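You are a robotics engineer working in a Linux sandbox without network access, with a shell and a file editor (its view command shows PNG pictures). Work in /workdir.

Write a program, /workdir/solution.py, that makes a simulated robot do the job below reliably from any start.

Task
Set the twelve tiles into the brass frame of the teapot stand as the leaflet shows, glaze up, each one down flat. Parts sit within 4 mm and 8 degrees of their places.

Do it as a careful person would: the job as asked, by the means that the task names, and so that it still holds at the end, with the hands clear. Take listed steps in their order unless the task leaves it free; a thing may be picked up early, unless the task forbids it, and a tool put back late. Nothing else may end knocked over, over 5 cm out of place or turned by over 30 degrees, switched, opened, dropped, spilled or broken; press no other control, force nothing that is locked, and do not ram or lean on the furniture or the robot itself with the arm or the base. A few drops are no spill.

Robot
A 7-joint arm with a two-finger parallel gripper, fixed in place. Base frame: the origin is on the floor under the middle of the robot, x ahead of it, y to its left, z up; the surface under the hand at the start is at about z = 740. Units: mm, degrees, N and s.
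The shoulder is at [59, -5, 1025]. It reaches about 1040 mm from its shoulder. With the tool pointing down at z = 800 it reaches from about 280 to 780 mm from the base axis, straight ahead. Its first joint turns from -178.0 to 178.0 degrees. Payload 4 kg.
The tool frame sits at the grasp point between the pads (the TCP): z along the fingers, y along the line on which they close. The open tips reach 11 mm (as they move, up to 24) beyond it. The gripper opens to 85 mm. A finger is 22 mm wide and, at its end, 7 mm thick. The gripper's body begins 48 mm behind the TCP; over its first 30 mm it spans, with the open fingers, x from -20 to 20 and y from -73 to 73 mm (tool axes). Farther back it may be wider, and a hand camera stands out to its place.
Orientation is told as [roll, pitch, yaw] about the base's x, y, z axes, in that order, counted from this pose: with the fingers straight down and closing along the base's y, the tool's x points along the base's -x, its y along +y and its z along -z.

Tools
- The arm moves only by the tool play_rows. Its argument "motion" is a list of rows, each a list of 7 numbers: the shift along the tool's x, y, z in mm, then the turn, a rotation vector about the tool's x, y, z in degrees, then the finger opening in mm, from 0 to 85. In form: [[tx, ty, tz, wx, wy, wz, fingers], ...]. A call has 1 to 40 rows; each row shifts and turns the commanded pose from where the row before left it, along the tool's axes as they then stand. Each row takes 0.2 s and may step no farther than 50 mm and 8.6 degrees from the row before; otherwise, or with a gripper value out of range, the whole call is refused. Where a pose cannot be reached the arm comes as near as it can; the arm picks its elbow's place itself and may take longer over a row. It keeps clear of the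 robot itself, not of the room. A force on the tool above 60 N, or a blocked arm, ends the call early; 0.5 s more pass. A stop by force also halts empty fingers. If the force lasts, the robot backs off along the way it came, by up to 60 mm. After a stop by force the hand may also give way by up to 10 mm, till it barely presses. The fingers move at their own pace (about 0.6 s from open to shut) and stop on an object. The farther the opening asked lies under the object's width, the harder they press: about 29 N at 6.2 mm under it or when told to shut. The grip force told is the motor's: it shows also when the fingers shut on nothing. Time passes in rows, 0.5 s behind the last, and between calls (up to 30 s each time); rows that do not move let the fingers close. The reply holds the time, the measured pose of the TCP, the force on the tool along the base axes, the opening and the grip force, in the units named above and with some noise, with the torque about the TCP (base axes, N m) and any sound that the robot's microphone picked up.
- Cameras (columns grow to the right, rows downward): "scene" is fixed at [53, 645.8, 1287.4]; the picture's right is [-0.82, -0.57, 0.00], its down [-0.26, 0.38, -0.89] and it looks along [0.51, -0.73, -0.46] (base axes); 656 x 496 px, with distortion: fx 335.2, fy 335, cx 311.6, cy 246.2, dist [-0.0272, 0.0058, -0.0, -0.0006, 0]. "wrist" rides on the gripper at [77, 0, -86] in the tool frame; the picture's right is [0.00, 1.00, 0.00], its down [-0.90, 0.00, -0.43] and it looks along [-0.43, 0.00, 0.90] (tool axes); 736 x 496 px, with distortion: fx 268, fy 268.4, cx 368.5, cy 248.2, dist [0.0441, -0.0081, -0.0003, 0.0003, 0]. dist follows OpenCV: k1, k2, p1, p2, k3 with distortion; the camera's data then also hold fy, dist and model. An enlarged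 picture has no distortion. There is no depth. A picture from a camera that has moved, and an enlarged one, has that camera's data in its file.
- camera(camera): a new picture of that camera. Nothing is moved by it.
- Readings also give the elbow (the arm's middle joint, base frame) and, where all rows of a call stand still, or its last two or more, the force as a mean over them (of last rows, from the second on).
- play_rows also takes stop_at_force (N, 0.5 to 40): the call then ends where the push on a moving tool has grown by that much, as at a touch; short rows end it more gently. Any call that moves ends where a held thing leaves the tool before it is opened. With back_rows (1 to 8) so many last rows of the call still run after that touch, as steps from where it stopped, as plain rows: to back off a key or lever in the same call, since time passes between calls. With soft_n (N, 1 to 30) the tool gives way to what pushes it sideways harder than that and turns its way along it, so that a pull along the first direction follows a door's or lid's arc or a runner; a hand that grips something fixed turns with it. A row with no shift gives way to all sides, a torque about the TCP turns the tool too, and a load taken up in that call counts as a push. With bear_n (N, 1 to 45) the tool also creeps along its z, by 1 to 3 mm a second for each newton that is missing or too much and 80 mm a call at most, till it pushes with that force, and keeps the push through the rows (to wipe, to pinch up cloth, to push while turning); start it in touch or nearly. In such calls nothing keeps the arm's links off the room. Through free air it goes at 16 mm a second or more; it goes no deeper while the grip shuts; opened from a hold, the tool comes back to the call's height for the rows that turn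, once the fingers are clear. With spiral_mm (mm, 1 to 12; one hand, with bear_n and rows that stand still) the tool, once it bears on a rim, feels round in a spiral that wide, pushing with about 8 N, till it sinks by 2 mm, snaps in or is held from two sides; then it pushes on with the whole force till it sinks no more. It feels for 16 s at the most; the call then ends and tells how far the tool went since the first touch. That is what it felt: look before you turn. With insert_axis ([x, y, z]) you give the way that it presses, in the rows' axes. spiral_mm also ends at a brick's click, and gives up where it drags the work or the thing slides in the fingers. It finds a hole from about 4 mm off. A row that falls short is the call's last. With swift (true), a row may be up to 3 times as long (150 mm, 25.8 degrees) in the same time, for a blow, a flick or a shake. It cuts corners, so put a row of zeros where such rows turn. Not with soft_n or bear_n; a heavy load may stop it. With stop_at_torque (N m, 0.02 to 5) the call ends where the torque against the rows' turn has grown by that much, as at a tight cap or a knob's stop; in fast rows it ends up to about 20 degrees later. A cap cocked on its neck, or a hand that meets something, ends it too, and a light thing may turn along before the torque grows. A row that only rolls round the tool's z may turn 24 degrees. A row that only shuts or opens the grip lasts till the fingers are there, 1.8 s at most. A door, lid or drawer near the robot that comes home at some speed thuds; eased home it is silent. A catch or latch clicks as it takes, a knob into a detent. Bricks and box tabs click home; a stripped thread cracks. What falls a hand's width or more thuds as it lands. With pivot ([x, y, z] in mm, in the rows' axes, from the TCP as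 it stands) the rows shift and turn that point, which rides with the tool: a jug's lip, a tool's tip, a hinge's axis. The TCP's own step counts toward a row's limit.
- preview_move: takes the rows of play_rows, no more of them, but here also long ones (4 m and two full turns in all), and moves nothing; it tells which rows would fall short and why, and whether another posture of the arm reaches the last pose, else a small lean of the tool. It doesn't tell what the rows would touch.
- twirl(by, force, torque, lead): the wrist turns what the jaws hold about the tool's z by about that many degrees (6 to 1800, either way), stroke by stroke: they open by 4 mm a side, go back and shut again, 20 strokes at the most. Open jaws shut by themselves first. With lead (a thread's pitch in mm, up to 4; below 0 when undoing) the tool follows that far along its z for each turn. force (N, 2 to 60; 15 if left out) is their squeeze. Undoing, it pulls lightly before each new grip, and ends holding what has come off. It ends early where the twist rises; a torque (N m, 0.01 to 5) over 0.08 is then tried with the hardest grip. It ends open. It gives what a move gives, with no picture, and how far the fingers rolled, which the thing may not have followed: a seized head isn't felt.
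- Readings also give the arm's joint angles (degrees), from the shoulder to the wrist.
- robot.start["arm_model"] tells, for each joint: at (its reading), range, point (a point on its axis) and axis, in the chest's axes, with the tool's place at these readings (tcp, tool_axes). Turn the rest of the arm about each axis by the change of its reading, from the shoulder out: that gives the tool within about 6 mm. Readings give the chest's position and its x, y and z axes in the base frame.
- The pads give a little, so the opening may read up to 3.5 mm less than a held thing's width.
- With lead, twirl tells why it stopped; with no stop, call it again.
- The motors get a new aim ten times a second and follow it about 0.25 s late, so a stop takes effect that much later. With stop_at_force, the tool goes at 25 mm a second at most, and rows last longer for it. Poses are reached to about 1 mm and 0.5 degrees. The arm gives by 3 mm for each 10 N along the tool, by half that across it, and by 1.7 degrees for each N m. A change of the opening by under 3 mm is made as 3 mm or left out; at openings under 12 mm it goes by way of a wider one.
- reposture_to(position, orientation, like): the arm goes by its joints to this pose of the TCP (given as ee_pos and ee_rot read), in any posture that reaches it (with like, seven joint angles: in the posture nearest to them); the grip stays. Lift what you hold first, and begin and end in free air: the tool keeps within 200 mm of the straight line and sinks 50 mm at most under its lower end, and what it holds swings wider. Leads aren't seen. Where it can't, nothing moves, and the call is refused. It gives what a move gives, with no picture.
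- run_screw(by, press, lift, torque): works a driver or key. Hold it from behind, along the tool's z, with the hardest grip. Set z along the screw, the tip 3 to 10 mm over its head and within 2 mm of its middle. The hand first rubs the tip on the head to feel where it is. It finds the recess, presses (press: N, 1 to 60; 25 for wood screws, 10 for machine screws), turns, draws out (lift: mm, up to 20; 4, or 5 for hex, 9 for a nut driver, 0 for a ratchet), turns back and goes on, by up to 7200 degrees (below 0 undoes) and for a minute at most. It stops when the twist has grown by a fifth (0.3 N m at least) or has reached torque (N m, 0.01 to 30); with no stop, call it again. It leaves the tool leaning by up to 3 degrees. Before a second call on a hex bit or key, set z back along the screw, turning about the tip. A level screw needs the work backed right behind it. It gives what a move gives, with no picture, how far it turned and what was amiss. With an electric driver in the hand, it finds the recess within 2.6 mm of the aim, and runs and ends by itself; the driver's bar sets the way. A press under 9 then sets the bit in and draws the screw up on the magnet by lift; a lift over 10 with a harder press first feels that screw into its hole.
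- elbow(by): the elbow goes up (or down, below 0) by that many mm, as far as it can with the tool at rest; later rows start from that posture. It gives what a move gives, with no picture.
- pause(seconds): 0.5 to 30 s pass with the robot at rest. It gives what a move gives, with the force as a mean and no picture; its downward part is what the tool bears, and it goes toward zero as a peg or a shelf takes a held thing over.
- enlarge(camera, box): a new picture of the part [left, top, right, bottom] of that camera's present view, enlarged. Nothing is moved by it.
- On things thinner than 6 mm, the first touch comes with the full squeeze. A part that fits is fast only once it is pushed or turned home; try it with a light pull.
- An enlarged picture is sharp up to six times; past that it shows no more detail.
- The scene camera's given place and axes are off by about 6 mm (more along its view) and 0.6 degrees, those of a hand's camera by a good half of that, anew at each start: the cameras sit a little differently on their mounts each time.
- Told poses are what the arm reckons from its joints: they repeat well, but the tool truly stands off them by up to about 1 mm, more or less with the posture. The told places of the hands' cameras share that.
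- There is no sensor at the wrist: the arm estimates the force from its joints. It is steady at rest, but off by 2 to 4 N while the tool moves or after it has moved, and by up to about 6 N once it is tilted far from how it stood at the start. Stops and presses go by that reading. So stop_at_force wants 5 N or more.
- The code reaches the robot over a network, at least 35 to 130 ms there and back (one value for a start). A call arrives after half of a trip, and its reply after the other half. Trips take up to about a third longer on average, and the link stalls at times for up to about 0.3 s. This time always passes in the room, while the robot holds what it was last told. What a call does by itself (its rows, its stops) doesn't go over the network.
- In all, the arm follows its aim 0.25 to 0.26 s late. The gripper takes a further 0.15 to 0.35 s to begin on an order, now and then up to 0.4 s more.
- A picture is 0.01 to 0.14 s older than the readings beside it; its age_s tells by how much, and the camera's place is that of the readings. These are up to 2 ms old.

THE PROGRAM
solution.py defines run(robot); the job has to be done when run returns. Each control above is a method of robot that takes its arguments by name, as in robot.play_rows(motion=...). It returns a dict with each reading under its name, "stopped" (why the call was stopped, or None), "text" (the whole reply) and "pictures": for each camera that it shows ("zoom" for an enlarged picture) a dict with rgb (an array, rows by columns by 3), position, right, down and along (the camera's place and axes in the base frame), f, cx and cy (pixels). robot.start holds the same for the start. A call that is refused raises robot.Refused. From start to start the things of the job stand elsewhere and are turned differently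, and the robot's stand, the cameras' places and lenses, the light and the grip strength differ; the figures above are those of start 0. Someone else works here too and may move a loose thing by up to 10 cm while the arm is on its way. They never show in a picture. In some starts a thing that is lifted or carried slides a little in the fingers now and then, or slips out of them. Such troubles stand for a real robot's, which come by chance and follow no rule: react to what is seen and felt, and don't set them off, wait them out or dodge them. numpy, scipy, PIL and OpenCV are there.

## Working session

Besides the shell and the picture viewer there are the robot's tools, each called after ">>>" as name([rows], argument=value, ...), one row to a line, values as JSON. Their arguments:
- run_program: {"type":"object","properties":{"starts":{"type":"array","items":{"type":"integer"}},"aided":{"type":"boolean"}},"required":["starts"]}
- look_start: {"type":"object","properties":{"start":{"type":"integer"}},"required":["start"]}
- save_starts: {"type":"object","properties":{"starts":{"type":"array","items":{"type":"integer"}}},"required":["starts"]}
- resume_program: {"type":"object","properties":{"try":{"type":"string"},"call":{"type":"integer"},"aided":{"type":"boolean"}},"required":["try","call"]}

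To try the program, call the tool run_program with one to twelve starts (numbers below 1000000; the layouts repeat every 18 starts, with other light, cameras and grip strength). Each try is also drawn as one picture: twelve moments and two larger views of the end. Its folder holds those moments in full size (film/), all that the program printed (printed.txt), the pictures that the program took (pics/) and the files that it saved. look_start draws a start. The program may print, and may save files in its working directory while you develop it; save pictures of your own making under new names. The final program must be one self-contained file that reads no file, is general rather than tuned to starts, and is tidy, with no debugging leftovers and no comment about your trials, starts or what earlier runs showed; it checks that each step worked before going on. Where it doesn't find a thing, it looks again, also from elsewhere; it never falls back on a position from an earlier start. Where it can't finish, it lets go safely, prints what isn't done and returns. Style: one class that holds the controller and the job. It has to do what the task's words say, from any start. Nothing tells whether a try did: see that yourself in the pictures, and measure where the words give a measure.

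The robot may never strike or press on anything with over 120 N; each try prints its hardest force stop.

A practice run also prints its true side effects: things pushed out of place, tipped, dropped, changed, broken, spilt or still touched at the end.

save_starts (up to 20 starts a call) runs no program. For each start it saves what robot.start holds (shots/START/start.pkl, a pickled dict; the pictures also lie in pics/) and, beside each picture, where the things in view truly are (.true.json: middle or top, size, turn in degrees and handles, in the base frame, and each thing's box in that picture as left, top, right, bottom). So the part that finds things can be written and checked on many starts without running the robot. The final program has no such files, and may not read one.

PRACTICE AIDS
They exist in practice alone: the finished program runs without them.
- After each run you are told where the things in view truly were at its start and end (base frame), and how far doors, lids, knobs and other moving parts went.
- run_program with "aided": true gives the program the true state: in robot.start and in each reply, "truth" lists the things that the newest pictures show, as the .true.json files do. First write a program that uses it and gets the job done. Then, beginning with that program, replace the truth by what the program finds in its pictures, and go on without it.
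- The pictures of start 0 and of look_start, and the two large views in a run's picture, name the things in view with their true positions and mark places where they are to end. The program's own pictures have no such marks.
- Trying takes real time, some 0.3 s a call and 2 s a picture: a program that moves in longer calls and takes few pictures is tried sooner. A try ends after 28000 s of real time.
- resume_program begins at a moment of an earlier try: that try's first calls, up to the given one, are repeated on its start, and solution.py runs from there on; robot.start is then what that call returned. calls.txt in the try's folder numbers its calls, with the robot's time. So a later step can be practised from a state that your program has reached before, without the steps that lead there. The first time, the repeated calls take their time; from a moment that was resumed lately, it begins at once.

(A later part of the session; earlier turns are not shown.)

>>> run_program(starts=[141,142,143,144,145,146,147,148,149])

```text
start 141: the program ran to its end; ended at 463 s after 297 calls; force stops 0; side effects: none; picture: runs/033_start141/film.png
truly, at the start (base frame, mm): brass tile frame middle [615.0, 101.0, 752.0], turned -23.0 degrees; black corner tile middle [749.0, -183.0, 751.0], turned -153.0 degrees; teal edge tile middle [663.0, -208.0, 751.0], turned 79.0 degrees; blue star tile middle [584.0, -210.0, 751.0], turned 82.0 degrees; black corner tile middle [740.0, 301.0, 751.0], turned 79.0 degrees; teal edge tile middle [674.0, 310.0, 751.0], turned 70.0 degrees; white star tile middle [595.0, 318.0, 751.0], turned 73.0 degrees; black corner tile middle [727.0, -104.0, 751.0], turned 97.0 degrees; teal edge tile middle [663.0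, -107.0, 751.0], turned 98.0 degrees; yellow star tile middle [584.0, -104.0, 751.0], turned 101.0 degrees; black corner tile middle [766.0, 364.0, 751.0], turned -168.0 degrees; teal edge tile middle [688.0, 412.0, 751.0], turned 83.0 degrees; red star tile middle [610.0, 423.0, 751.0], turned 74.0 degrees; tile leaflet middle [374.0, 84.0, 873.0], turned 87.0 degrees; grey tile tray middle [650.0, -158.0, 745.0], turned 90.0 degrees
truly, at the end (base frame, mm): brass tile frame middle [615.0, 101.0, 752.0], turned -23.0 degrees; black corner tile middle [590.0, 164.0, 756.0], turned -114.0 degrees; teal edge tile middle [634.0, 144.0, 756.0], turned 157.0 degrees; blue star tile middle [632.0, 59.0, 756.0], turned 112.0 degrees; black corner tile middle [640.0, 38.0, 756.0], turned 67.0 degrees; teal edge tile middle [596.0, 58.0, 756.0], turned -23.0 degrees; white star tile middle [657.0, 119.0, 756.0], turned 21.0 degrees; black corner tile middle [678.0, 126.0, 756.0], turned 157.0 degrees; teal edge tile middle [659.0, 83.0, 756.0], turned 67.0 degrees; yellow star tile middle [597.0, 142.0, 756.0], turned 111.0 degrees; black corner tile middle [552.0, 76.0, 756.0], turned -21.0 degrees; teal edge tile middle [571.0, 120.0, 756.0], turned -113.0 degrees; red star tile middle [574.0, 85.0, 756.0], turned 23.0 degrees; tile leaflet middle [374.0, 84.0, 873.0], turned 87.0 degrees; grey tile tray middle [650.0, -158.0, 745.0], turned 90.0 degrees; brown tile tray middle [668.0, 361.0, 745.0], turned 82.0 degrees
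All twelve tiles are set.

start 142: the program ran to its end; ended at 430 s after 275 calls; force stops 0; side effects: none; picture: runs/033_start142/film.png
truly, at the start (base frame, mm): brass tile frame middle [628.0, 49.0, 752.0], turned -8.0 degrees; black corner tile middle [700.0, -354.0, 747.0], turned -175.0 degrees; teal edge tile middle [663.0, -235.0, 751.0], turned 79.0 degrees; blue star tile middle [584.0, -238.0, 751.0], turned 83.0 degrees; black corner tile middle [720.0, 250.0, 751.0], turned 84.0 degrees; teal edge tile middle [653.0, 253.0, 751.0], turned 75.0 degrees; white star tile middle [574.0, 255.0, 751.0], turned 77.0 degrees; black corner tile middle [727.0, -131.0, 751.0], turned 97.0 degrees; teal edge tile middle [663.0, -135.0, 751.0], turned 98.0 degrees; yellow star tile middle [584.0, -132.0, 751.0], turned 102.0 degrees; black corner tile middle [725.0, 371.0, 751.0], turned 144.0 degrees; teal edge tile middle [659.0, 356.0, 751.0], turned 88.0 degrees; red star tile middle [580.0, 360.0, 751.0], turned 79.0 degrees; tile leaflet middle [375.0, 21.0, 873.0], turned 91.0 degrees
truly, at the end (base frame, mm): brass tile frame middle [628.0, 49.0, 752.0], turned -8.0 degrees; black corner tile middle [588.0, 104.0, 756.0], turned -98.0 degrees; teal edge tile middle [622.0, 2.0, 756.0], turned -9.0 degrees; blue star tile middle [654.0, 13.0, 756.0], turned 126.0 degrees; black corner tile middle [669.0, -5.0, 756.0], turned 82.0 degrees; teal edge tile middle [634.0, 97.0, 756.0], turned 172.0 degrees; white star tile middle [663.0, 76.0, 756.0], turned 84.0 degrees; black corner tile middle [683.0, 89.0, 756.0], turned 172.0 degrees; teal edge tile middle [676.0, 42.0, 756.0], turned 81.0 degrees; yellow star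 tile middle [601.0, 85.0, 756.0], turned 126.0 degrees; black corner tile middle [574.0, 10.0, 756.0], turned -9.0 degrees; teal edge tile middle [581.0, 56.0, 756.0], turned -98.0 degrees; red star tile middle [594.0, 24.0, 756.0], turned 37.0 degrees; tile leaflet middle [375.0, 21.0, 873.0], turned 91.0 degrees; grey tile tray middle [650.0, -185.0, 745.0], turned 90.0 degrees; brown tile tray middle [643.0, 304.0, 745.0], turned 87.0 degrees
All twelve tiles are set.

start 143: the program ran to its end; ended at 486 s after 304 calls; force stops 0; side effects: none; picture: runs/033_start143/film.png
truly, at the start (base frame, mm): brass tile frame middle [645.0, 9.0, 752.0], turned -84.0 degrees; black corner tile middle [532.0, 356.0, 751.0], turned 72.0 degrees; teal edge tile middle [597.0, 307.0, 751.0], turned -103.0 degrees; blue star tile middle [676.0, 308.0, 751.0], turned -99.0 degrees; black corner tile middle [531.0, -203.0, 751.0], turned -90.0 degrees; teal edge tile middle [597.0, -199.0, 751.0], turned -100.0 degrees; white star tile middle [676.0, -193.0, 751.0], turned -97.0 degrees; black corner tile middle [530.0, 205.0, 751.0], turned -84.0 degrees; teal edge tile middle [594.0, 207.0, 751.0], turned -83.0 degrees; yellow star tile middle [673.0, 202.0, 751.0], turned -80.0 degrees; black corner tile middle [436.0, -393.0, 747.0], turned 121.0 degrees; teal edge tile middle [602.0, -302.0, 751.0], turned -86.0 degrees; red star tile middle [681.0, -299.0, 751.0], turned -95.0 degrees; grey tile tray middle [608.0, 257.0, 745.0], turned -91.0 degrees
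truly, at the end (base frame, mm): brass tile frame middle [645.0, 9.0, 752.0], turned -84.0 degrees; black corner tile middle [689.0, 62.0, 756.0], turned -174.0 degrees; teal edge tile middle [640.0, 56.0, 756.0], turned -174.0 degrees; blue star tile middle [610.0, 37.0, 756.0], turned -130.0 degrees; black corner tile middle [603.0, -43.0, 756.0], turned 5.0 degrees; teal edge tile middle [650.0, -38.0, 756.0], turned 6.0 degrees; white star tile middle [617.0, -25.0, 756.0], turned -82.0 degrees; black corner tile middle [592.0, 53.0, 756.0], turned -84.0 degrees; teal edge tile middle [693.0, 14.0, 756.0], turned 95.0 degrees; yellow star tile middle [679.0, -18.0, 756.0], turned -131.0 degrees; black corner tile middle [698.0, -33.0, 756.0], turned 95.0 degrees; teal edge tile middle [597.0, 5.0, 756.0], turned -84.0 degrees; red star tile middle [675.0, 43.0, 756.0], turned -84.0 degrees; tile leaflet middle [870.0, -2.0, 873.0], turned -87.0 degrees; grey tile tray middle [608.0, 257.0, 745.0], turned -91.0 degrees; brown tile tray middle [612.0, -248.0, 745.0], turned -88.0 degrees
All twelve tiles are set.

start 144: the program ran to its end; ended at 527 s after 315 calls; force stops 0; side effects: none; picture: runs/033_start144/film.png
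truly, at the start (base frame, mm): brass tile frame middle [583.0, -26.0, 752.0], turned -91.0 degrees; black corner tile middle [506.0, 265.0, 751.0], turned -73.0 degrees; teal edge tile middle [589.0, 293.0, 751.0], turned -101.0 degrees; blue star tile middle [668.0, 296.0, 751.0], turned -97.0 degrees; black corner tile middle [535.0, -206.0, 751.0], turned -97.0 degrees; teal edge tile middle [601.0, -210.0, 751.0], turned -107.0 degrees; white star tile middle [680.0, -213.0, 751.0], turned -104.0 degrees; black corner tile middle [526.0, 188.0, 751.0], turned -82.0 degrees; teal edge tile middle [590.0, 192.0, 751.0], turned -81.0 degrees; yellow star tile middle [669.0, 190.0, 751.0], turned -78.0 degrees; black corner tile middle [544.0, -301.0, 751.0], turned 41.0 degrees; teal edge tile middle [594.0, -313.0, 751.0], turned -93.0 degrees; red star tile middle [672.0, -319.0, 751.0], turned -102.0 degrees; brown tile tray middle [610.0, -261.0, 745.0], turned -94.0 degrees
truly, at the end (base frame, mm): brass tile frame middle [583.0, -26.0, 752.0], turned -91.0 degrees; black corner tile middle [536.0, -73.0, 756.0], turned -1.0 degrees; teal edge tile middle [585.0, 21.0, 756.0], turned 179.0 degrees; blue star tile middle [552.0, 5.0, 756.0], turned -91.0 degrees; black corner tile middle [631.0, -75.0, 756.0], turned 89.0 degrees; teal edge tile middle [583.0, -72.0, 756.0], turned -2.0 degrees; white star tile middle [552.0, -57.0, 756.0], turned -92.0 degrees; black corner tile middle [537.0, 22.0, 756.0], turned -91.0 degrees; teal edge tile middle [631.0, -26.0, 756.0], turned 89.0 degrees; yellow star tile middle [614.0, -58.0, 756.0], turned -137.0 degrees; black corner tile middle [632.0, 21.0, 756.0], turned 179.0 degrees; teal edge tile middle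 [535.0, -25.0, 756.0], turned -91.0 degrees; red star tile middle [615.0, 6.0, 756.0], turned -47.0 degrees; brown tile tray middle [610.0, -261.0, 745.0], turned -94.0 degrees; grey tile tray middle [602.0, 243.0, 745.0], turned -89.0 degrees; tile leaflet middle [872.0, -15.0, 873.0], turned -87.0 degrees
All twelve tiles are set.

start 145: the program ran to its end; ended at 438 s after 276 calls; force stops 0; side effects: none; picture: runs/033_start145/film.png
truly, at the start (base frame, mm): brass tile frame middle [646.0, 102.0, 752.0], turned 92.0 degrees; black corner tile middle [709.0, -234.0, 751.0], turned -124.0 degrees; teal edge tile middle [646.0, -184.0, 751.0], turned 77.0 degrees; blue star tile middle [567.0, -185.0, 751.0], turned 81.0 degrees; black corner tile middle [730.0, 305.0, 751.0], turned 87.0 degrees; teal edge tile middle [663.0, 305.0, 751.0], turned 78.0 degrees; white star tile middle [584.0, 302.0, 751.0], turned 80.0 degrees; black corner tile middle [713.0, -82.0, 751.0], turned 96.0 degrees; teal edge tile middle [649.0, -84.0, 751.0], turned 97.0 degrees; yellow star tile middle [570.0, -79.0, 751.0], turned 100.0 degrees; black corner tile middle [735.0, 406.0, 751.0], turned -179.0 degrees; teal edge tile middle [663.0, 407.0, 751.0], turned 91.0 degrees; red star tile middle [584.0, 408.0, 751.0], turned 82.0 degrees; tile leaflet middle [385.0, 121.0, 873.0], turned 89.0 degrees; grey tile tray middle [634.0, -134.0, 745.0], turned 88.0 degrees
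truly, at the end (base frame, mm): brass tile frame middle [646.0, 102.0, 752.0], turned 92.0 degrees; black corner tile middle [601.0, 53.0, 756.0], turned 2.0 degrees; teal edge tile middle [645.0, 149.0, 756.0], turned -178.0 degrees; blue star tile middle [680.0, 72.0, 756.0], turned 136.0 degrees; black corner tile middle [696.0, 55.0, 756.0], turned 92.0 degrees; teal edge tile middle [648.0, 54.0, 756.0], turned 2.0 degrees; white star tile middle [678.0, 134.0, 756.0], turned 93.0 degrees; black corner tile middle [693.0, 151.0, 756.0], turned -178.0 degrees; teal edge tile middle [694.0, 104.0, 756.0], turned 92.0 degrees; yellow star tile middle [614.0, 132.0, 756.0], turned 132.0 degrees; black corner tile middle [597.0, 148.0, 756.0], turned -89.0 degrees; teal edge tile middle [599.0, 100.0, 756.0], turned -89.0 degrees; red star tile middle [617.0, 70.0, 756.0], turned 46.0 degrees; tile leaflet middle [385.0, 121.0, 873.0], turned 89.0 degrees; grey tile tray middle [634.0, -134.0, 745.0], turned 88.0 degrees; brown tile tray middle [650.0, 355.0, 745.0], turned 90.0 degrees
All twelve tiles are set.

start 146: the program ran to its end; ended at 474 s after 307 calls; force stops 0; side effects: none; picture: runs/033_start146/film.png
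truly, at the start (base frame, mm): brass tile frame middle [602.0, 169.0, 752.0], turned 76.0 degrees; black corner tile middle [718.0, -85.0, 751.0], turned 22.0 degrees; teal edge tile middle [663.0, -135.0, 751.0], turned 79.0 degrees; blue star tile middle [584.0, -138.0, 751.0], turned 83.0 degrees; black corner tile middle [742.0, 347.0, 751.0], turned 83.0 degrees; teal edge tile middle [676.0, 351.0, 751.0], turned 74.0 degrees; white star tile middle [597.0, 353.0, 751.0], turned 77.0 degrees; black corner tile middle [727.0, -31.0, 751.0], turned 97.0 degrees; teal edge tile middle [663.0, -35.0, 751.0], turned 98.0 degrees; yellow star tile middle [584.0, -32.0, 751.0], turned 102.0 degrees; black corner tile middle [756.0, 480.0, 751.0], turned -90.0 degrees; teal edge tile middle [682.0, 453.0, 751.0], turned 87.0 degrees; red star tile middle [603.0, 459.0, 751.0], turned 78.0 degrees; tile leaflet middle [382.0, 164.0, 873.0], turned 91.0 degrees
truly, at the end (base frame, mm): brass tile frame middle [602.0, 169.0, 752.0], turned 76.0 degrees; black corner tile middle [545.0, 135.0, 756.0], turned -14.0 degrees; teal edge tile middle [613.0, 215.0, 756.0], turned 165.0 degrees; blue star tile middle [624.0, 131.0, 756.0], turned 120.0 degrees; black corner tile middle [635.0, 111.0, 756.0], turned 76.0 degrees; teal edge tile middle [590.0, 122.0, 756.0], turned -14.0 degrees; white star tile middle [639.0, 191.0, 756.0], turned 32.0 degrees; black corner tile middle [660.0, 204.0, 756.0], turned 166.0 degrees; teal edge tile middle [647.0, 157.0, 756.0], turned 76.0 degrees; yellow star tile middle [579.0, 207.0, 756.0], turned 120.0 degrees; black corner tile middle [567.0, 227.0, 756.0], turned -104.0 degrees; teal edge tile middle [556.0, 180.0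, 756.0], turned -104.0 degrees; red star tile middle [563.0, 146.0, 756.0], turned 32.0 degrees; tile leaflet middle [382.0, 164.0, 873.0], turned 91.0 degrees; grey tile tray middle [650.0, -85.0, 745.0], turned 90.0 degrees; brown tile tray middle [666.0, 402.0, 745.0], turned 86.0 degrees
All twelve tiles are set.

start 147: the program ran to its end; ended at 502 s after 322 calls; force stops 0; side effects: none; picture: runs/033_start147/film.png
truly, at the start (base frame, mm): brass tile frame middle [624.0, 167.0, 752.0], turned -66.0 degrees; black corner tile middle [742.0, -241.0, 747.0], turned -6.0 degrees; teal edge tile middle [663.0, -135.0, 751.0], turned 79.0 degrees; blue star tile middle [584.0, -138.0, 751.0], turned 83.0 degrees; black corner tile middle [730.0, 355.0, 751.0], turned 87.0 degrees; teal edge tile middle [663.0, 355.0, 751.0], turned 78.0 degrees; white star tile middle [584.0, 352.0, 751.0], turned 80.0 degrees; black corner tile middle [727.0, -31.0, 751.0], turned 97.0 degrees; teal edge tile middle [663.0, -35.0, 751.0], turned 98.0 degrees; yellow star tile middle [584.0, -32.0, 751.0], turned 102.0 degrees; teal edge tile middle [663.0, 457.0, 751.0], turned 91.0 degrees; red star tile middle [584.0, 458.0, 751.0], turned 82.0 degrees; tile leaflet middle [388.0, 117.0, 873.0], turned 92.0 degrees; brown tile tray middle [650.0, 405.0, 745.0], turned 90.0 degrees; grey tile tray middle [650.0, -85.0, 745.0], turned 90.0 degrees
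truly, at the end (base frame, mm): brass tile frame middle [624.0, 167.0, 752.0], turned -66.0 degrees; black corner tile middle [560.0, 191.0, 756.0], turned -66.0 degrees; teal edge tile middle [643.0, 123.0, 756.0], turned 24.0 degrees; blue star tile middle [665.0, 152.0, 756.0], turned 116.0 degrees; black corner tile middle [599.0, 103.0, 756.0], turned 24.0 degrees; teal edge tile middle [604.0, 211.0, 756.0], turned -156.0 degrees; white star tile middle [639.0, 209.0, 756.0], turned 67.0 degrees; black corner tile middle [687.0, 143.0, 756.0], turned 114.0 degrees; teal edge tile middle [668.0, 187.0, 756.0], turned 114.0 degrees; yellow star tile middle [583.0, 184.0, 756.0], turned 114.0 degrees; black corner tile middle [648.0, 231.0, 756.0], turned -156.0 degrees; teal edge tile middle [579.0, 148.0, 756.0], turned -66.0 degrees; red star tile middle [607.0, 125.0, 756.0], turned 29.0 degrees; tile leaflet middle [388.0, 117.0, 873.0], turned 92.0 degrees; grey tile tray middle [650.0, -85.0, 745.0], turned 90.0 degrees; brown tile tray middle [650.0, 405.0, 745.0], turned 90.0 degrees
All twelve tiles are set.

start 148: the program ran to its end; ended at 478 s after 299 calls; force stops 0; side effects: none; picture: runs/033_start148/film.png
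truly, at the start (base frame, mm): brass tile frame middle [645.0, 109.0, 752.0], turned 88.0 degrees; black corner tile middle [723.0, -296.0, 747.0], turned -129.0 degrees; teal edge tile middle [652.0, -192.0, 751.0], turned 80.0 degrees; blue star tile middle [573.0, -196.0, 751.0], turned 83.0 degrees; black corner tile middle [716.0, 304.0, 751.0], turned 90.0 degrees; teal edge tile middle [650.0, 300.0, 751.0], turned 81.0 degrees; white star tile middle [571.0, 293.0, 751.0], turned 83.0 degrees; black corner tile middle [715.0, -88.0, 751.0], turned 98.0 degrees; teal edge tile middle [650.0, -92.0, 751.0], turned 99.0 degrees; yellow star tile middle [572.0, -90.0, 751.0], turned 102.0 degrees; black corner tile middle [731.0, 362.0, 751.0], turned -88.0 degrees; teal edge tile middle [644.0, 402.0, 751.0], turned 94.0 degrees; red star tile middle [566.0, 399.0, 751.0], turned 85.0 degrees; tile leaflet middle [382.0, 116.0, 873.0], turned 92.0 degrees; grey tile tray middle [638.0, -143.0, 745.0], turned 91.0 degrees
truly, at the end (base frame, mm): brass tile frame middle [645.0, 109.0, 752.0], turned 88.0 degrees; black corner tile middle [598.0, 158.0, 756.0], turned -90.0 degrees; teal edge tile middle [645.0, 157.0, 756.0], turned 179.0 degrees; blue star tile middle [674.0, 76.0, 756.0], turned 135.0 degrees; black corner tile middle [595.0, 63.0, 756.0], turned -2.0 degrees; teal edge tile middle [643.0, 61.0, 756.0], turned -1.0 degrees; white star tile middle [677.0, 140.0, 756.0], turned 87.0 degrees; black corner tile middle [695.0, 156.0, 756.0], turned 178.0 degrees; teal edge tile middle [692.0, 107.0, 756.0], turned 88.0 degrees; yellow star tile middle [614.0, 142.0, 756.0], turned 136.0 degrees; black corner tile middle [690.0, 59.0, 756.0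], turned 89.0 degrees; teal edge tile middle [597.0, 110.0, 756.0], turned -92.0 degrees; red star tile middle [614.0, 78.0, 756.0], turned 89.0 degrees; tile leaflet middle [382.0, 116.0, 873.0], turned 92.0 degrees; brown tile tray middle [634.0, 349.0, 745.0], turned 93.0 degrees; grey tile tray middle [638.0, -143.0, 745.0], turned 91.0 degrees
All twelve tiles are set.

start 149: the program ran to its end; ended at 604 s after 367 calls; force stops 0; side effects: none; picture: runs/033_start149/film.png
truly, at the start (base frame, mm): brass tile frame middle [618.0, 161.0, 752.0], turned 96.0 degrees; black corner tile middle [738.0, -140.0, 751.0], turned -113.0 degrees; teal edge tile middle [663.0, -135.0, 751.0], turned 79.0 degrees; blue star tile middle [584.0, -138.0, 751.0], turned 83.0 degrees; black corner tile middle [730.0, 355.0, 751.0], turned 87.0 degrees; teal edge tile middle [663.0, 355.0, 751.0], turned 78.0 degrees; white star tile middle [584.0, 352.0, 751.0], turned 80.0 degrees; black corner tile middle [727.0, -31.0, 751.0], turned 97.0 degrees; teal edge tile middle [663.0, -35.0, 751.0], turned 98.0 degrees; yellow star tile middle [584.0, -32.0, 751.0], turned 102.0 degrees; black corner tile middle [770.0, 569.0, 747.0], turned -12.0 degrees; teal edge tile middle [663.0, 457.0, 751.0], turned 91.0 degrees; red star tile middle [584.0, 458.0, 751.0], turned 82.0 degrees; tile leaflet middle [389.0, 161.0, 873.0], turned 85.0 degrees; grey tile tray middle [650.0, -85.0, 745.0], turned 90.0 degrees
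truly, at the end (base frame, mm): brass tile frame middle [618.0, 161.0, 752.0], turned 96.0 degrees; black corner tile middle [577.0, 109.0, 756.0], turned 7.0 degrees; teal edge tile middle [613.0, 208.0, 756.0], turned -173.0 degrees; blue star tile middle [653.0, 134.0, 756.0], turned 137.0 degrees; black corner tile middle [671.0, 119.0, 756.0], turned 95.0 degrees; teal edge tile middle [624.0, 114.0, 756.0], turned 6.0 degrees; white star tile middle [645.0, 197.0, 756.0], turned 98.0 degrees; black corner tile middle [661.0, 215.0, 756.0], turned -174.0 degrees; teal edge tile middle [666.0, 167.0, 756.0], turned 97.0 degrees; yellow star tile middle [583.0, 187.0, 756.0], turned 142.0 degrees; black corner tile middle [566.0, 203.0, 756.0], turned -84.0 degrees; teal edge tile middle [572.0, 155.0, 756.0], turned -83.0 degrees; red star tile middle [592.0, 126.0, 756.0], turned 52.0 degrees; tile leaflet middle [389.0, 161.0, 873.0], turned 85.0 degrees; grey tile tray middle [650.0, -85.0, 745.0], turned 90.0 degrees; brown tile tray middle [650.0, 405.0, 745.0], turned 90.0 degrees
Looking again: the tile slipped out of the fingers.
All twelve tiles are set.
```

>>> run_program(starts=[150,151,152,153,154,155,156,157,158])

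```text
start 150: the program ran to its end; ended at 516 s after 335 calls; force stops 0; side effects: none; picture: runs/034_start150/film.png
truly, at the start (base frame, mm): brass tile frame middle [637.0, 119.0, 752.0], turned 180.0 degrees; black corner tile middle [835.0, -250.0, 747.0], turned 43.0 degrees; teal edge tile middle [663.0, -185.0, 751.0], turned 79.0 degrees; blue star tile middle [584.0, -188.0, 751.0], turned 83.0 degrees; black corner tile middle [730.0, 305.0, 751.0], turned 87.0 degrees; teal edge tile middle [663.0, 305.0, 751.0], turned 78.0 degrees; white star tile middle [584.0, 302.0, 751.0], turned 80.0 degrees; black corner tile middle [727.0, -81.0, 751.0], turned 97.0 degrees; teal edge tile middle [663.0, -85.0, 751.0], turned 98.0 degrees; yellow star tile middle [584.0, -82.0, 751.0], turned 102.0 degrees; black corner tile middle [709.0, 387.0, 751.0], turned -19.0 degrees; teal edge tile middle [663.0, 407.0, 751.0], turned 91.0 degrees; red star tile middle [584.0, 408.0, 751.0], turned 82.0 degrees; tile leaflet middle [385.0, 134.0, 873.0], turned 96.0 degrees; brown tile tray middle [650.0, 355.0, 745.0], turned 90.0 degrees
truly, at the end (base frame, mm): brass tile frame middle [637.0, 119.0, 752.0], turned 180.0 degrees; black corner tile middle [589.0, 167.0, 756.0], turned -90.0 degrees; teal edge tile middle [638.0, 167.0, 756.0], turned 179.0 degrees; blue star tile middle [668.0, 88.0, 756.0], turned 135.0 degrees; black corner tile middle [686.0, 71.0, 756.0], turned 89.0 degrees; teal edge tile middle [638.0, 72.0, 756.0], turned -1.0 degrees; white star tile middle [668.0, 151.0, 756.0], turned 90.0 degrees; black corner tile middle [685.0, 167.0, 756.0], turned -180.0 degrees; teal edge tile middle [685.0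, 119.0, 756.0], turned 90.0 degrees; yellow star tile middle [607.0, 151.0, 756.0], turned 135.0 degrees; black corner tile middle [590.0, 72.0, 756.0], turned 0.0 degrees; teal edge tile middle [589.0, 119.0, 756.0], turned -90.0 degrees; red star tile middle [608.0, 88.0, 756.0], turned 45.0 degrees; tile leaflet middle [385.0, 134.0, 873.0], turned 96.0 degrees; brown tile tray middle [650.0, 355.0, 745.0], turned 90.0 degrees; grey tile tray middle [650.0, -135.0, 745.0], turned 90.0 degrees
All twelve tiles are set.

start 151: the program ran to its end; ended at 500 s after 329 calls; force stops 0; side effects: none; picture: runs/034_start151/film.png
truly, at the start (base frame, mm): brass tile frame middle [670.0, 184.0, 752.0], turned 82.0 degrees; black corner tile middle [730.0, -184.0, 751.0], turned 32.0 degrees; teal edge tile middle [660.0, -143.0, 751.0], turned 78.0 degrees; blue star tile middle [582.0, -144.0, 751.0], turned 82.0 degrees; black corner tile middle [730.0, 355.0, 751.0], turned 87.0 degrees; teal edge tile middle [663.0, 355.0, 751.0], turned 78.0 degrees; white star tile middle [584.0, 352.0, 751.0], turned 80.0 degrees; black corner tile middle [727.0, -40.0, 751.0], turned 96.0 degrees; teal edge tile middle [662.0, -42.0, 751.0], turned 97.0 degrees; yellow star tile middle [584.0, -38.0, 751.0], turned 101.0 degrees; black corner tile middle [795.0, 547.0, 747.0], turned -160.0 degrees; teal edge tile middle [663.0, 457.0, 751.0], turned 91.0 degrees; red star tile middle [584.0, 458.0, 751.0], turned 82.0 degrees; tile leaflet middle [390.0, 97.0, 873.0], turned 91.0 degrees; grey tile tray middle [649.0, -93.0, 745.0], turned 89.0 degrees; brown tile tray middle [650.0, 405.0, 745.0], turned 90.0 degrees
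truly, at the end (base frame, mm): brass tile frame middle [670.0, 184.0, 752.0], turned 82.0 degrees; black corner tile middle [617.0, 145.0, 756.0], turned -8.0 degrees; teal edge tile middle [676.0, 231.0, 756.0], turned 172.0 degrees; blue star tile middle [697.0, 149.0, 756.0], turned 126.0 degrees; black corner tile middle [711.0, 131.0, 756.0], turned 82.0 degrees; teal edge tile middle [664.0, 138.0, 756.0], turned -8.0 degrees; white star tile middle [706.0, 212.0, 756.0], turned 79.0 degrees; black corner tile middle [724.0, 225.0, 756.0], turned 172.0 degrees; teal edge tile middle [718.0, 177.0, 756.0], turned 82.0 degrees; yellow star tile middle [644.0, 221.0, 756.0], turned 126.0 degrees; black corner tile middle [630.0, 239.0, 756.0], turned -98.0 degrees; teal edge tile middle [623.0, 191.0, 756.0], turned -98.0 degrees; red star tile middle [636.0, 158.0, 756.0], turned 37.0 degrees; brown tile tray middle [650.0, 405.0, 745.0], turned 90.0 degrees; tile leaflet middle [390.0, 97.0, 873.0], turned 91.0 degrees; grey tile tray middle [649.0, -93.0, 745.0], turned 89.0 degrees
All twelve tiles are set.

start 152: the program ran to its end; ended at 467 s after 286 calls; force stops 0; side effects: none; picture: runs/034_start152/film.png
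truly, at the start (base frame, mm): brass tile frame middle [619.0, -21.0, 752.0], turned -87.0 degrees; black corner tile middle [519.0, 341.0, 751.0], turned -85.0 degrees; teal edge tile middle [594.0, 299.0, 751.0], turned -99.0 degrees; blue star tile middle [673.0, 306.0, 751.0], turned -95.0 degrees; black corner tile middle [520.0, -206.0, 751.0], turned -93.0 degrees; teal edge tile middle [587.0, -205.0, 751.0], turned -102.0 degrees; white star tile middle [666.0, -202.0, 751.0], turned -100.0 degrees; black corner tile middle [534.0, 193.0, 751.0], turned -80.0 degrees; teal edge tile middle [598.0, 199.0, 751.0], turned -79.0 degrees; yellow star tile middle [677.0, 200.0, 751.0], turned -76.0 degrees; black corner tile middle [448.0, -356.0, 747.0], turned 96.0 degrees; teal edge tile middle [587.0, -308.0, 751.0], turned -89.0 degrees; red star tile middle [666.0, -308.0, 751.0], turned -98.0 degrees; grey tile tray middle [609.0, 250.0, 745.0], turned -88.0 degrees
truly, at the end (base frame, mm): brass tile frame middle [619.0, -21.0, 752.0], turned -87.0 degrees; black corner tile middle [665.0, 30.0, 756.0], turned -178.0 degrees; teal edge tile middle [571.0, -23.0, 756.0], turned -88.0 degrees; blue star tile middle [587.0, 9.0, 756.0], turned -133.0 degrees; black corner tile middle [570.0, 24.0, 756.0], turned -88.0 degrees; teal edge tile middle [666.0, -18.0, 756.0], turned 93.0 degrees; white star tile middle [587.0, -52.0, 756.0], turned -87.0 degrees; black corner tile middle [573.0, -70.0, 756.0], turned 3.0 degrees; teal edge tile middle [620.0, -68.0, 756.0], turned 3.0 degrees; yellow star tile middle [651.0, -51.0, 756.0], turned -130.0 degrees; black corner tile middle [669.0, -66.0, 756.0], turned 93.0 degrees; teal edge tile middle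 [617.0, 27.0, 756.0], turned -178.0 degrees; red star tile middle [647.0, 12.0, 756.0], turned -88.0 degrees; brown tile tray middle [600.0, -255.0, 745.0], turned -90.0 degrees; tile leaflet middle [871.0, -4.0, 873.0], turned -86.0 degrees; grey tile tray middle [609.0, 250.0, 745.0], turned -88.0 degrees
All twelve tiles are set.

start 153: the program ran to its end; ended at 534 s after 335 calls; force stops 0; side effects: none; picture: runs/034_start153/film.png
truly, at the start (base frame, mm): brass tile frame middle [629.0, 83.0, 752.0], turned 96.0 degrees; black corner tile middle [797.0, -210.0, 747.0], turned -94.0 degrees; teal edge tile middle [663.0, -235.0, 751.0], turned 79.0 degrees; blue star tile middle [584.0, -238.0, 751.0], turned 83.0 degrees; black corner tile middle [730.0, 255.0, 751.0], turned 87.0 degrees; teal edge tile middle [663.0, 255.0, 751.0], turned 78.0 degrees; white star tile middle [584.0, 252.0, 751.0], turned 80.0 degrees; black corner tile middle [727.0, -131.0, 751.0], turned 97.0 degrees; teal edge tile middle [663.0, -135.0, 751.0], turned 98.0 degrees; yellow star tile middle [584.0, -132.0, 751.0], turned 102.0 degrees; black corner tile middle [779.0, 451.0, 747.0], turned 8.0 degrees; teal edge tile middle [663.0, 357.0, 751.0], turned 91.0 degrees; red star tile middle [584.0, 358.0, 751.0], turned 82.0 degrees; tile leaflet middle [372.0, 57.0, 873.0], turned 91.0 degrees; grey tile tray middle [650.0, -185.0, 745.0], turned 90.0 degrees
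truly, at the end (base frame, mm): brass tile frame middle [629.0, 83.0, 752.0], turned 96.0 degrees; black corner tile middle [587.0, 31.0, 756.0], turned 7.0 degrees; teal edge tile middle [624.0, 131.0, 756.0], turned -175.0 degrees; blue star tile middle [663.0, 54.0, 756.0], turned 96.0 degrees; black corner tile middle [682.0, 40.0, 756.0], turned 96.0 degrees; teal edge tile middle [635.0, 36.0, 756.0], turned 6.0 degrees; white star tile middle [656.0, 118.0, 756.0], turned 96.0 degrees; black corner tile middle [673.0, 136.0, 756.0], turned -174.0 degrees; teal edge tile middle [677.0, 88.0, 756.0], turned 96.0 degrees; yellow star tile middle [596.0, 113.0, 756.0], turned 141.0 degrees; black corner tile middle [577.0, 126.0, 756.0], turned -84.0 degrees; teal edge tile middle [582.0, 78.0, 756.0], turned -85.0 degrees; red star tile middle [602.0, 49.0, 756.0], turned 54.0 degrees; tile leaflet middle [372.0, 57.0, 873.0], turned 91.0 degrees; brown tile tray middle [650.0, 305.0, 745.0], turned 90.0 degrees; grey tile tray middle [650.0, -185.0, 745.0], turned 90.0 degrees
All twelve tiles are set.

start 154: the program ran to its end; ended at 489 s after 317 calls; force stops 0; side effects: none; picture: runs/034_start154/film.png
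truly, at the start (base frame, mm): brass tile frame middle [624.0, 163.0, 752.0], turned 111.0 degrees; black corner tile middle [729.0, -245.0, 747.0], turned 127.0 degrees; teal edge tile middle [663.0, -135.0, 751.0], turned 79.0 degrees; blue star tile middle [584.0, -138.0, 751.0], turned 83.0 degrees; black corner tile middle [723.0, 356.0, 751.0], turned 88.0 degrees; teal edge tile middle [657.0, 354.0, 751.0], turned 79.0 degrees; white star tile middle [578.0, 349.0, 751.0], turned 82.0 degrees; black corner tile middle [727.0, -31.0, 751.0], turned 97.0 degrees; teal edge tile middle [663.0, -34.0, 751.0], turned 98.0 degrees; yellow star tile middle [584.0, -32.0, 751.0], turned 102.0 degrees; black corner tile middle [810.0, 540.0, 747.0], turned 173.0 degrees; teal edge tile middle [654.0, 457.0, 751.0], turned 92.0 degrees; red star tile middle [575.0, 455.0, 751.0], turned 83.0 degrees; tile leaflet middle [385.0, 181.0, 873.0], turned 91.0 degrees
truly, at the end (base frame, mm): brass tile frame middle [624.0, 163.0, 752.0], turned 111.0 degrees; black corner tile middle [651.0, 226.0, 756.0], turned -159.0 degrees; teal edge tile middle [641.0, 119.0, 756.0], turned 21.0 degrees; blue star tile middle [666.0, 146.0, 756.0], turned 111.0 degrees; black corner tile middle [597.0, 103.0, 756.0], turned 23.0 degrees; teal edge tile middle [607.0, 208.0, 756.0], turned -159.0 degrees; white star tile middle [641.0, 203.0, 756.0], turned 66.0 degrees; black corner tile middle [686.0, 137.0, 756.0], turned 111.0 degrees; teal edge tile middle [668.0, 181.0, 756.0], turned 112.0 degrees; yellow star tile middle [582.0, 181.0, 756.0], turned 109.0 degrees; black corner tile middle [561.0, 190.0, 756.0], turned -69.0 degrees; teal edge tile middle [579.0,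 147.0, 756.0], turned -68.0 degrees; red star tile middle [605.0, 123.0, 756.0], turned 21.0 degrees; tile leaflet middle [385.0, 181.0, 873.0], turned 91.0 degrees; grey tile tray middle [650.0, -85.0, 745.0], turned 90.0 degrees; brown tile tray middle [643.0, 404.0, 745.0], turned 91.0 degrees
All twelve tiles are set.

start 155: the program ran to its end; ended at 565 s after 349 calls; force stops 0; side effects: none; picture: runs/034_start155/film.png
truly, at the start (base frame, mm): brass tile frame middle [626.0, 53.0, 752.0], turned 163.0 degrees; black corner tile middle [853.0, -293.0, 747.0], turned 86.0 degrees; teal edge tile middle [657.0, -242.0, 751.0], turned 82.0 degrees; blue star tile middle [578.0, -249.0, 751.0], turned 86.0 degrees; black corner tile middle [738.0, 255.0, 751.0], turned 93.0 degrees; teal edge tile middle [672.0, 248.0, 751.0], turned 84.0 degrees; white star tile middle [594.0, 237.0, 751.0], turned 86.0 degrees; black corner tile middle [715.0, -134.0, 751.0], turned 101.0 degrees; teal edge tile middle [651.0, -141.0, 751.0], turned 101.0 degrees; yellow star tile middle [572.0, -143.0, 751.0], turned 105.0 degrees; black corner tile middle [764.0, 439.0, 747.0], turned -172.0 degrees; teal edge tile middle [661.0, 350.0, 751.0], turned 97.0 degrees; red star tile middle [583.0, 342.0, 751.0], turned 88.0 degrees; tile leaflet middle [372.0, 41.0, 873.0], turned 90.0 degrees; grey tile tray middle [641.0, -192.0, 745.0], turned 93.0 degrees
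truly, at the end (base frame, mm): brass tile frame middle [626.0, 53.0, 752.0], turned 163.0 degrees; black corner tile middle [594.0, 113.0, 756.0], turned -107.0 degrees; teal edge tile middle [639.0, 98.0, 756.0], turned 163.0 degrees; blue star tile middle [646.0, 12.0, 756.0], turned 118.0 degrees; black corner tile middle [566.0, 21.0, 756.0], turned -18.0 degrees; teal edge tile middle [580.0, 67.0, 756.0], turned -107.0 degrees; white star tile middle [664.0, 73.0, 756.0], turned 73.0 degrees; black corner tile middle [686.0, 84.0, 756.0], turned 163.0 degrees; teal edge tile middle [672.0, 39.0, 756.0], turned 73.0 degrees; yellow star tile middle [605.0, 92.0, 756.0], turned 119.0 degrees; black corner tile middle [658.0, -7.0, 756.0], turned 73.0 degrees; teal edge tile middle [612.0, 7.0, 756.0], turned -17.0 degrees; red star tile middle [587.0, 32.0, 756.0], turned 75.0 degrees; tile leaflet middle [372.0, 41.0, 873.0], turned 90.0 degrees; grey tile tray middle [641.0, -192.0, 745.0], turned 93.0 degrees; brown tile tray middle [654.0, 296.0, 745.0], turned 96.0 degrees
Looking again: the teal edge is not where it was.
All twelve tiles are set.

start 156: the program ran to its end; ended at 433 s after 279 calls; force stops 0; side effects: none; picture: runs/034_start156/film.png
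truly, at the start (base frame, mm): brass tile frame middle [606.0, 109.0, 752.0], turned 164.0 degrees; black corner tile middle [732.0, -230.0, 751.0], turned 133.0 degrees; teal edge tile middle [661.0, -199.0, 751.0], turned 82.0 degrees; blue star tile middle [582.0, -206.0, 751.0], turned 85.0 degrees; black corner tile middle [720.0, 303.0, 751.0], turned 91.0 degrees; teal edge tile middle [653.0, 299.0, 751.0], turned 81.0 degrees; white star tile middle [574.0, 291.0, 751.0], turned 84.0 degrees; black corner tile middle [720.0, -92.0, 751.0], turned 100.0 degrees; teal edge tile middle [656.0, -99.0, 751.0], turned 101.0 degrees; yellow star tile middle [577.0, -100.0, 751.0], turned 104.0 degrees; black corner tile middle [732.0, 438.0, 751.0], turned 174.0 degrees; teal edge tile middle [647.0, 401.0, 751.0], turned 94.0 degrees; red star tile middle [568.0, 397.0, 751.0], turned 85.0 degrees; tile leaflet middle [378.0, 122.0, 873.0], turned 92.0 degrees; brown tile tray middle [637.0, 348.0, 745.0], turned 93.0 degrees
truly, at the end (base frame, mm): brass tile frame middle [606.0, 109.0, 752.0], turned 164.0 degrees; black corner tile middle [639.0, 50.0, 756.0], turned 74.0 degrees; teal edge tile middle [619.0, 155.0, 756.0], turned 164.0 degrees; blue star tile middle [626.0, 70.0, 756.0], turned 118.0 degrees; black corner tile middle [547.0, 77.0, 756.0], turned -16.0 degrees; teal edge tile middle [593.0, 63.0, 756.0], turned -16.0 degrees; white star tile middle [646.0, 131.0, 756.0], turned 75.0 degrees; black corner tile middle [665.0, 142.0, 756.0], turned 164.0 degrees; teal edge tile middle [652.0, 96.0, 756.0], turned 74.0 degrees; yellow star tile middle [585.0, 148.0, 756.0], turned 120.0 degrees; black corner tile middle [572.0, 168.0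, 756.0], turned -106.0 degrees; teal edge tile middle [560.0, 122.0, 756.0], turned -105.0 degrees; red star tile middle [569.0, 88.0, 756.0], turned 74.0 degrees; tile leaflet middle [378.0, 122.0, 873.0], turned 92.0 degrees; brown tile tray middle [637.0, 348.0, 745.0], turned 93.0 degrees; grey tile tray middle [646.0, -150.0, 745.0], turned 93.0 degrees
All twelve tiles are set.

start 157: the program ran to its end; ended at 509 s after 326 calls; force stops 0; side effects: none; picture: runs/034_start157/film.png
truly, at the start (base frame, mm): brass tile frame middle [689.0, 175.0, 752.0], turned 91.0 degrees; black corner tile middle [752.0, -119.0, 751.0], turned -146.0 degrees; teal edge tile middle [663.0, -135.0, 751.0], turned 79.0 degrees; blue star tile middle [584.0, -138.0, 751.0], turned 83.0 degrees; black corner tile middle [728.0, 353.0, 751.0], turned 91.0 degrees; teal edge tile middle [662.0, 348.0, 751.0], turned 82.0 degrees; white star tile middle [583.0, 339.0, 751.0], turned 84.0 degrees; black corner tile middle [727.0, -31.0, 751.0], turned 97.0 degrees; teal edge tile middle [663.0, -34.0, 751.0], turned 98.0 degrees; yellow star tile middle [584.0, -32.0, 751.0], turned 102.0 degrees; black corner tile middle [743.0, 499.0, 751.0], turned -178.0 degrees; teal edge tile middle [655.0, 450.0, 751.0], turned 95.0 degrees; red star tile middle [576.0, 445.0, 751.0], turned 86.0 degrees; grey tile tray middle [650.0, -85.0, 745.0], turned 90.0 degrees
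truly, at the end (base frame, mm): brass tile frame middle [689.0, 175.0, 752.0], turned 91.0 degrees; black corner tile middle [642.0, 127.0, 756.0], turned 1.0 degrees; teal edge tile middle [689.0, 222.0, 756.0], turned -179.0 degrees; blue star tile middle [720.0, 142.0, 756.0], turned 136.0 degrees; black corner tile middle [736.0, 222.0, 756.0], turned -178.0 degrees; teal edge tile middle [690.0, 127.0, 756.0], turned 1.0 degrees; white star tile middle [719.0, 207.0, 756.0], turned 91.0 degrees; black corner tile middle [738.0, 127.0, 756.0], turned 91.0 degrees; teal edge tile middle [737.0, 175.0, 756.0], turned 91.0 degrees; yellow star tile middle [657.0, 206.0, 756.0], turned 135.0 degrees; black corner tile middle [641.0, 221.0, 756.0], turned -89.0 degrees; teal edge tile middle [642.0, 174.0, 756.0], turned -89.0 degrees; red star tile middle [657.0, 142.0, 756.0], turned 91.0 degrees; brown tile tray middle [645.0, 396.0, 745.0], turned 94.0 degrees; grey tile tray middle [650.0, -85.0, 745.0], turned 90.0 degrees; tile leaflet middle [375.0, 142.0, 873.0], turned 88.0 degrees
All twelve tiles are set.

start 158: the program ran to its end; ended at 622 s after 390 calls; force stops 0; side effects: none; picture: runs/034_start158/film.png
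truly, at the start (base frame, mm): brass tile frame middle [623.0, 104.0, 752.0], turned 75.0 degrees; black corner tile middle [831.0, -154.0, 747.0], turned -144.0 degrees; teal edge tile middle [650.0, -205.0, 751.0], turned 74.0 degrees; blue star tile middle [571.0, -201.0, 751.0], turned 77.0 degrees; black corner tile middle [730.0, 305.0, 751.0], turned 87.0 degrees; teal edge tile middle [663.0, 305.0, 751.0], turned 78.0 degrees; white star tile middle [584.0, 302.0, 751.0], turned 80.0 degrees; black corner tile middle [723.0, -108.0, 751.0], turned 92.0 degrees; teal edge tile middle [659.0, -105.0, 751.0], turned 93.0 degrees; yellow star tile middle [581.0, -96.0, 751.0], turned 96.0 degrees; black corner tile middle [803.0, 374.0, 747.0], turned -3.0 degrees; teal edge tile middle [663.0, 407.0, 751.0], turned 91.0 degrees; red star tile middle [584.0, 408.0, 751.0], turned 82.0 degrees; tile leaflet middle [378.0, 72.0, 873.0], turned 88.0 degrees; brown tile tray middle [650.0, 355.0, 745.0], turned 90.0 degrees
truly, at the end (base frame, mm): brass tile frame middle [623.0, 104.0, 752.0], turned 75.0 degrees; black corner tile middle [589.0, 162.0, 756.0], turned -105.0 degrees; teal edge tile middle [635.0, 150.0, 756.0], turned 165.0 degrees; blue star tile middle [645.0, 65.0, 756.0], turned 120.0 degrees; black corner tile middle [658.0, 45.0, 756.0], turned 75.0 degrees; teal edge tile middle [611.0, 57.0, 756.0], turned -15.0 degrees; white star tile middle [661.0, 127.0, 756.0], turned 76.0 degrees; black corner tile middle [682.0, 138.0, 756.0], turned 165.0 degrees; teal edge tile middle [669.0, 92.0, 756.0], turned 74.0 degrees; yellow star tile middle [601.0, 142.0, 756.0], turned 121.0 degrees; black corner tile middle [566.0, 70.0, 756.0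], turned -15.0 degrees; teal edge tile middle [577.0, 116.0, 756.0], turned -105.0 degrees; red star tile middle [586.0, 81.0, 756.0], turned 30.0 degrees; tile leaflet middle [378.0, 72.0, 873.0], turned 88.0 degrees; grey tile tray middle [642.0, -154.0, 745.0], turned 85.0 degrees; brown tile tray middle [650.0, 355.0, 745.0], turned 90.0 degrees
Looking again: the tile slipped out of the fingers.
Looking again: a move was stopped: stopped in row 1: the held thing left the tool; the commanded pose is now the measured one.
All twelve tiles are set.
```

```bash
cd /workdir && cat dev/fin.py | head -50; ls runs/033_start149 | head -20
```

```text
# views from the pictures of a run of the final build
from lib import *
import json
def fview(f,mount=np.eye(4),opening=85):
    d=json.load(open(f[:-4]+'.json')); d=dict(d); d['rgb']=cv2.imread(f)[...,::-1]
    if 'f' not in d: d['f']=d['fx']
    return make_view(d,mount,opening)
def zooms(run): return sorted(glob.glob(f'runs/{run}/pics/*zoom.png'))
calls.txt
film
film.png
pics
printed.txt
solution.py
```

```bash
cd /workdir && cat > /tmp/meas.py <<'EOF'
import numpy as np
# frame x y yaw | leaflet yaw | corner, edge, blue, corner, edge, white, corner, edge, yellow, corner, edge, red (x y yaw)
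D = """141 615 101 -23 87 590 164 -114 634 144 157 632 59 112 640 38 67 596 58 -23 657 119 21 678 126 157 659 83 67 597 142 111 552 76 -21 571 120 -113 574 85 23
142 628 49 -8 91 588 104 -98 622 2 -9 654 13 126 669 -5 82 634 97 172 663 76 84 683 89 172 676 42 81 601 85 126 574 10 -9 581 56 -98 594 24 37
143 645 9 -84 -87 689 62 -174 640 56 -174 610 37 -130 603 -43 5 650 -38 6 617 -25 -82 592 53 -84 693 14 95 679 -18 -131 698 -33 95 597 5 -84 675 43 -84
144 583 -26 -91 -87 536 -73 -1 585 21 179 552 5 -91 631 -75 89 583 -72 -2 552 -57 -92 537 22 -91 631 -26 89 614 -58 -137 632 21 179 535 -25 -91 615 6 -47
145 646 102 92 89 601 53 2 645 149 -178 680 72 136 696 55 92 648 54 2 678 134 93 693 151 -178 694 104 92 614 132 132 597 148 -89 599 100 -89 617 70 46
146 602 169 76 91 545 135 -14 613 215 165 624 131 120 635 111 76 590 122 -14 639 191 32 660 204 166 647 157 76 579 207 120 567 227 -104 556 180 -104 563 146 32
147 624 167 -66 92 560 191 -66 643 123 24 665 152 116 599 103 24 604 211 -156 639 209 67 687 143 114 668 187 114 583 184 114 648 231 -156 579 148 -66 607 125 29
148 645 109 88 92 598 158 -90 645 157 179 674 76 135 595 63 -2 643 61 -1 677 140 87 695 156 178 692 107 88 614 142 136 690 59 89 597 110 -92 614 78 89
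149 618 161 96 85 577 109 7 613 208 -173 653 134 137 671 119 95 624 114 6 645 197 98 661 215 -174 666 167 97 583 187 142 566 203 -84 572 155 -83 592 126 52
150 637 119 180 96 589 167 -90 638 167 179 668 88 135 686 71 89 638 72 -1 668 151 90 685 167 -180 685 119 90 607 151 135 590 72 0 589 119 -90 608 88 45
151 670 184 82 91 617 145 -8 676 231 172 697 149 126 711 131 82 664 138 -8 706 212 79 724 225 172 718 177 82 644 221 126 630 239 -98 623 191 -98 636 158 37
152 619 -21 -87 -86 665 30 -178 571 -23 -88 587 9 -133 570 24 -88 666 -18 93 587 -52 -87 573 -70 3 620 -68 3 651 -51 -130 669 -66 93 617 27 -178 647 12 -88
153 629 83 96 91 587 31 7 624 131 -175 663 54 96 682 40 96 635 36 6 656 118 96 673 136 -174 677 88 96 596 113 141 577 126 -84 582 78 -85 602 49 54
154 624 163 111 91 651 226 -159 641 119 21 666 146 111 597 103 23 607 208 -159 641 203 66 686 137 111 668 181 112 582 181 109 561 190 -69 579 147 -68 605 123 21
155 626 53 163 90 594 113 -107 639 98 163 646 12 118 566 21 -18 580 67 -107 664 73 73 686 84 163 672 39 73 605 92 119 658 -7 73 612 7 -17 587 32 75
156 606 109 164 92 639 50 74 619 155 164 626 70 118 547 77 -16 593 63 -16 646 131 75 665 142 164 652 96 74 585 148 120 572 168 -106 560 122 -105 569 88 74
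157 689 175 91 88 642 127 1 689 222 -179 720 142 136 736 222 -178 690 127 1 719 207 91 738 127 91 737 175 91 657 206 135 641 221 -89 642 174 -89 657 142 91
158 623 104 75 88 589 162 -105 635 150 165 645 65 120 658 45 75 611 57 -15 661 127 76 682 138 165 669 92 74 601 142 121 566 70 -15 577 116 -105 586 81 30"""
R = lambda a: np.array([[np.cos(np.radians(a)), -np.sin(np.radians(a))], [np.sin(np.radians(a)), np.cos(np.radians(a))]])
w = lambda a, p: (a + p / 2) % p - p / 2
for line in D.splitlines():
    n, fx, fy, fa, la, *t = map(float, line.split()); fa += 90 * round(w(la - fa, 360) / 90)
    t = np.reshape(t, (12, 3)); off = []; ang = []; used = set()
    for i, (x, y, a) in enumerate(t):
        p = R(-fa) @ [x - fx, y - fy]
        if i % 3 == 2: c = [(31 * np.array([(-1, -1), (1, -1), (1, 1), (-1, 1)][i // 3]), 0, i)]; per = 45
        else: c = [(R(q) @ [(-47, -47), (0, -46.7)][i % 3], q, (i % 3, q)) for q in (0, 90, 180, 270)]; per = 360
        s, q, key = min(c, key=lambda e: np.linalg.norm(e[0] - p)); used.add(key)
        off.append(np.linalg.norm(s - p)); ang.append(abs(w(a - fa - q, per)))
    print(int(n), len(used), f"worst {max(off):.1f} mm {max(ang):.0f} deg")
EOF
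python3 /tmp/meas.py; md5sum solution.py /tmp/final_c.py runs/034_start158/solution.py; for s in 033_start149 034_start155 034_start158; do echo == $s; cat runs/$s/printed.txt; done
```

```text
141 12 worst 2.1 mm 2 deg
142 12 worst 1.9 mm 2 deg
143 12 worst 2.6 mm 2 deg
144 12 worst 2.2 mm 1 deg
145 12 worst 2.2 mm 5 deg
146 12 worst 1.8 mm 1 deg
147 12 worst 2.3 mm 5 deg
148 12 worst 2.2 mm 3 deg
149 12 worst 2.6 mm 4 deg
150 12 worst 2.2 mm 1 deg
151 12 worst 2.0 mm 3 deg
152 12 worst 3.1 mm 2 deg
153 12 worst 2.6 mm 3 deg
154 12 worst 2.3 mm 2 deg
155 12 worst 2.4 mm 2 deg
156 12 worst 2.0 mm 1 deg
157 12 worst 2.6 mm 1 deg
158 12 worst 2.3 mm 1 deg
fdf732f97b1e909202e49a7ed8b9d448  solution.py
fdf732f97b1e909202e49a7ed8b9d448  /tmp/final_c.py
fdf732f97b1e909202e49a7ed8b9d448  runs/034_start158/solution.py
== 033_start149
Looking again: the tile slipped out of the fingers.
All twelve tiles are set.
== 034_start155
Looking again: the teal edge is not where it was.
All twelve tiles are set.
== 034_start158
Looking again: the tile slipped out of the fingers.
Looking again: a move was stopped: stopped in row 1: the held thing left the tool; the commanded pose is now the measured one.
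All twelve tiles are set.
```

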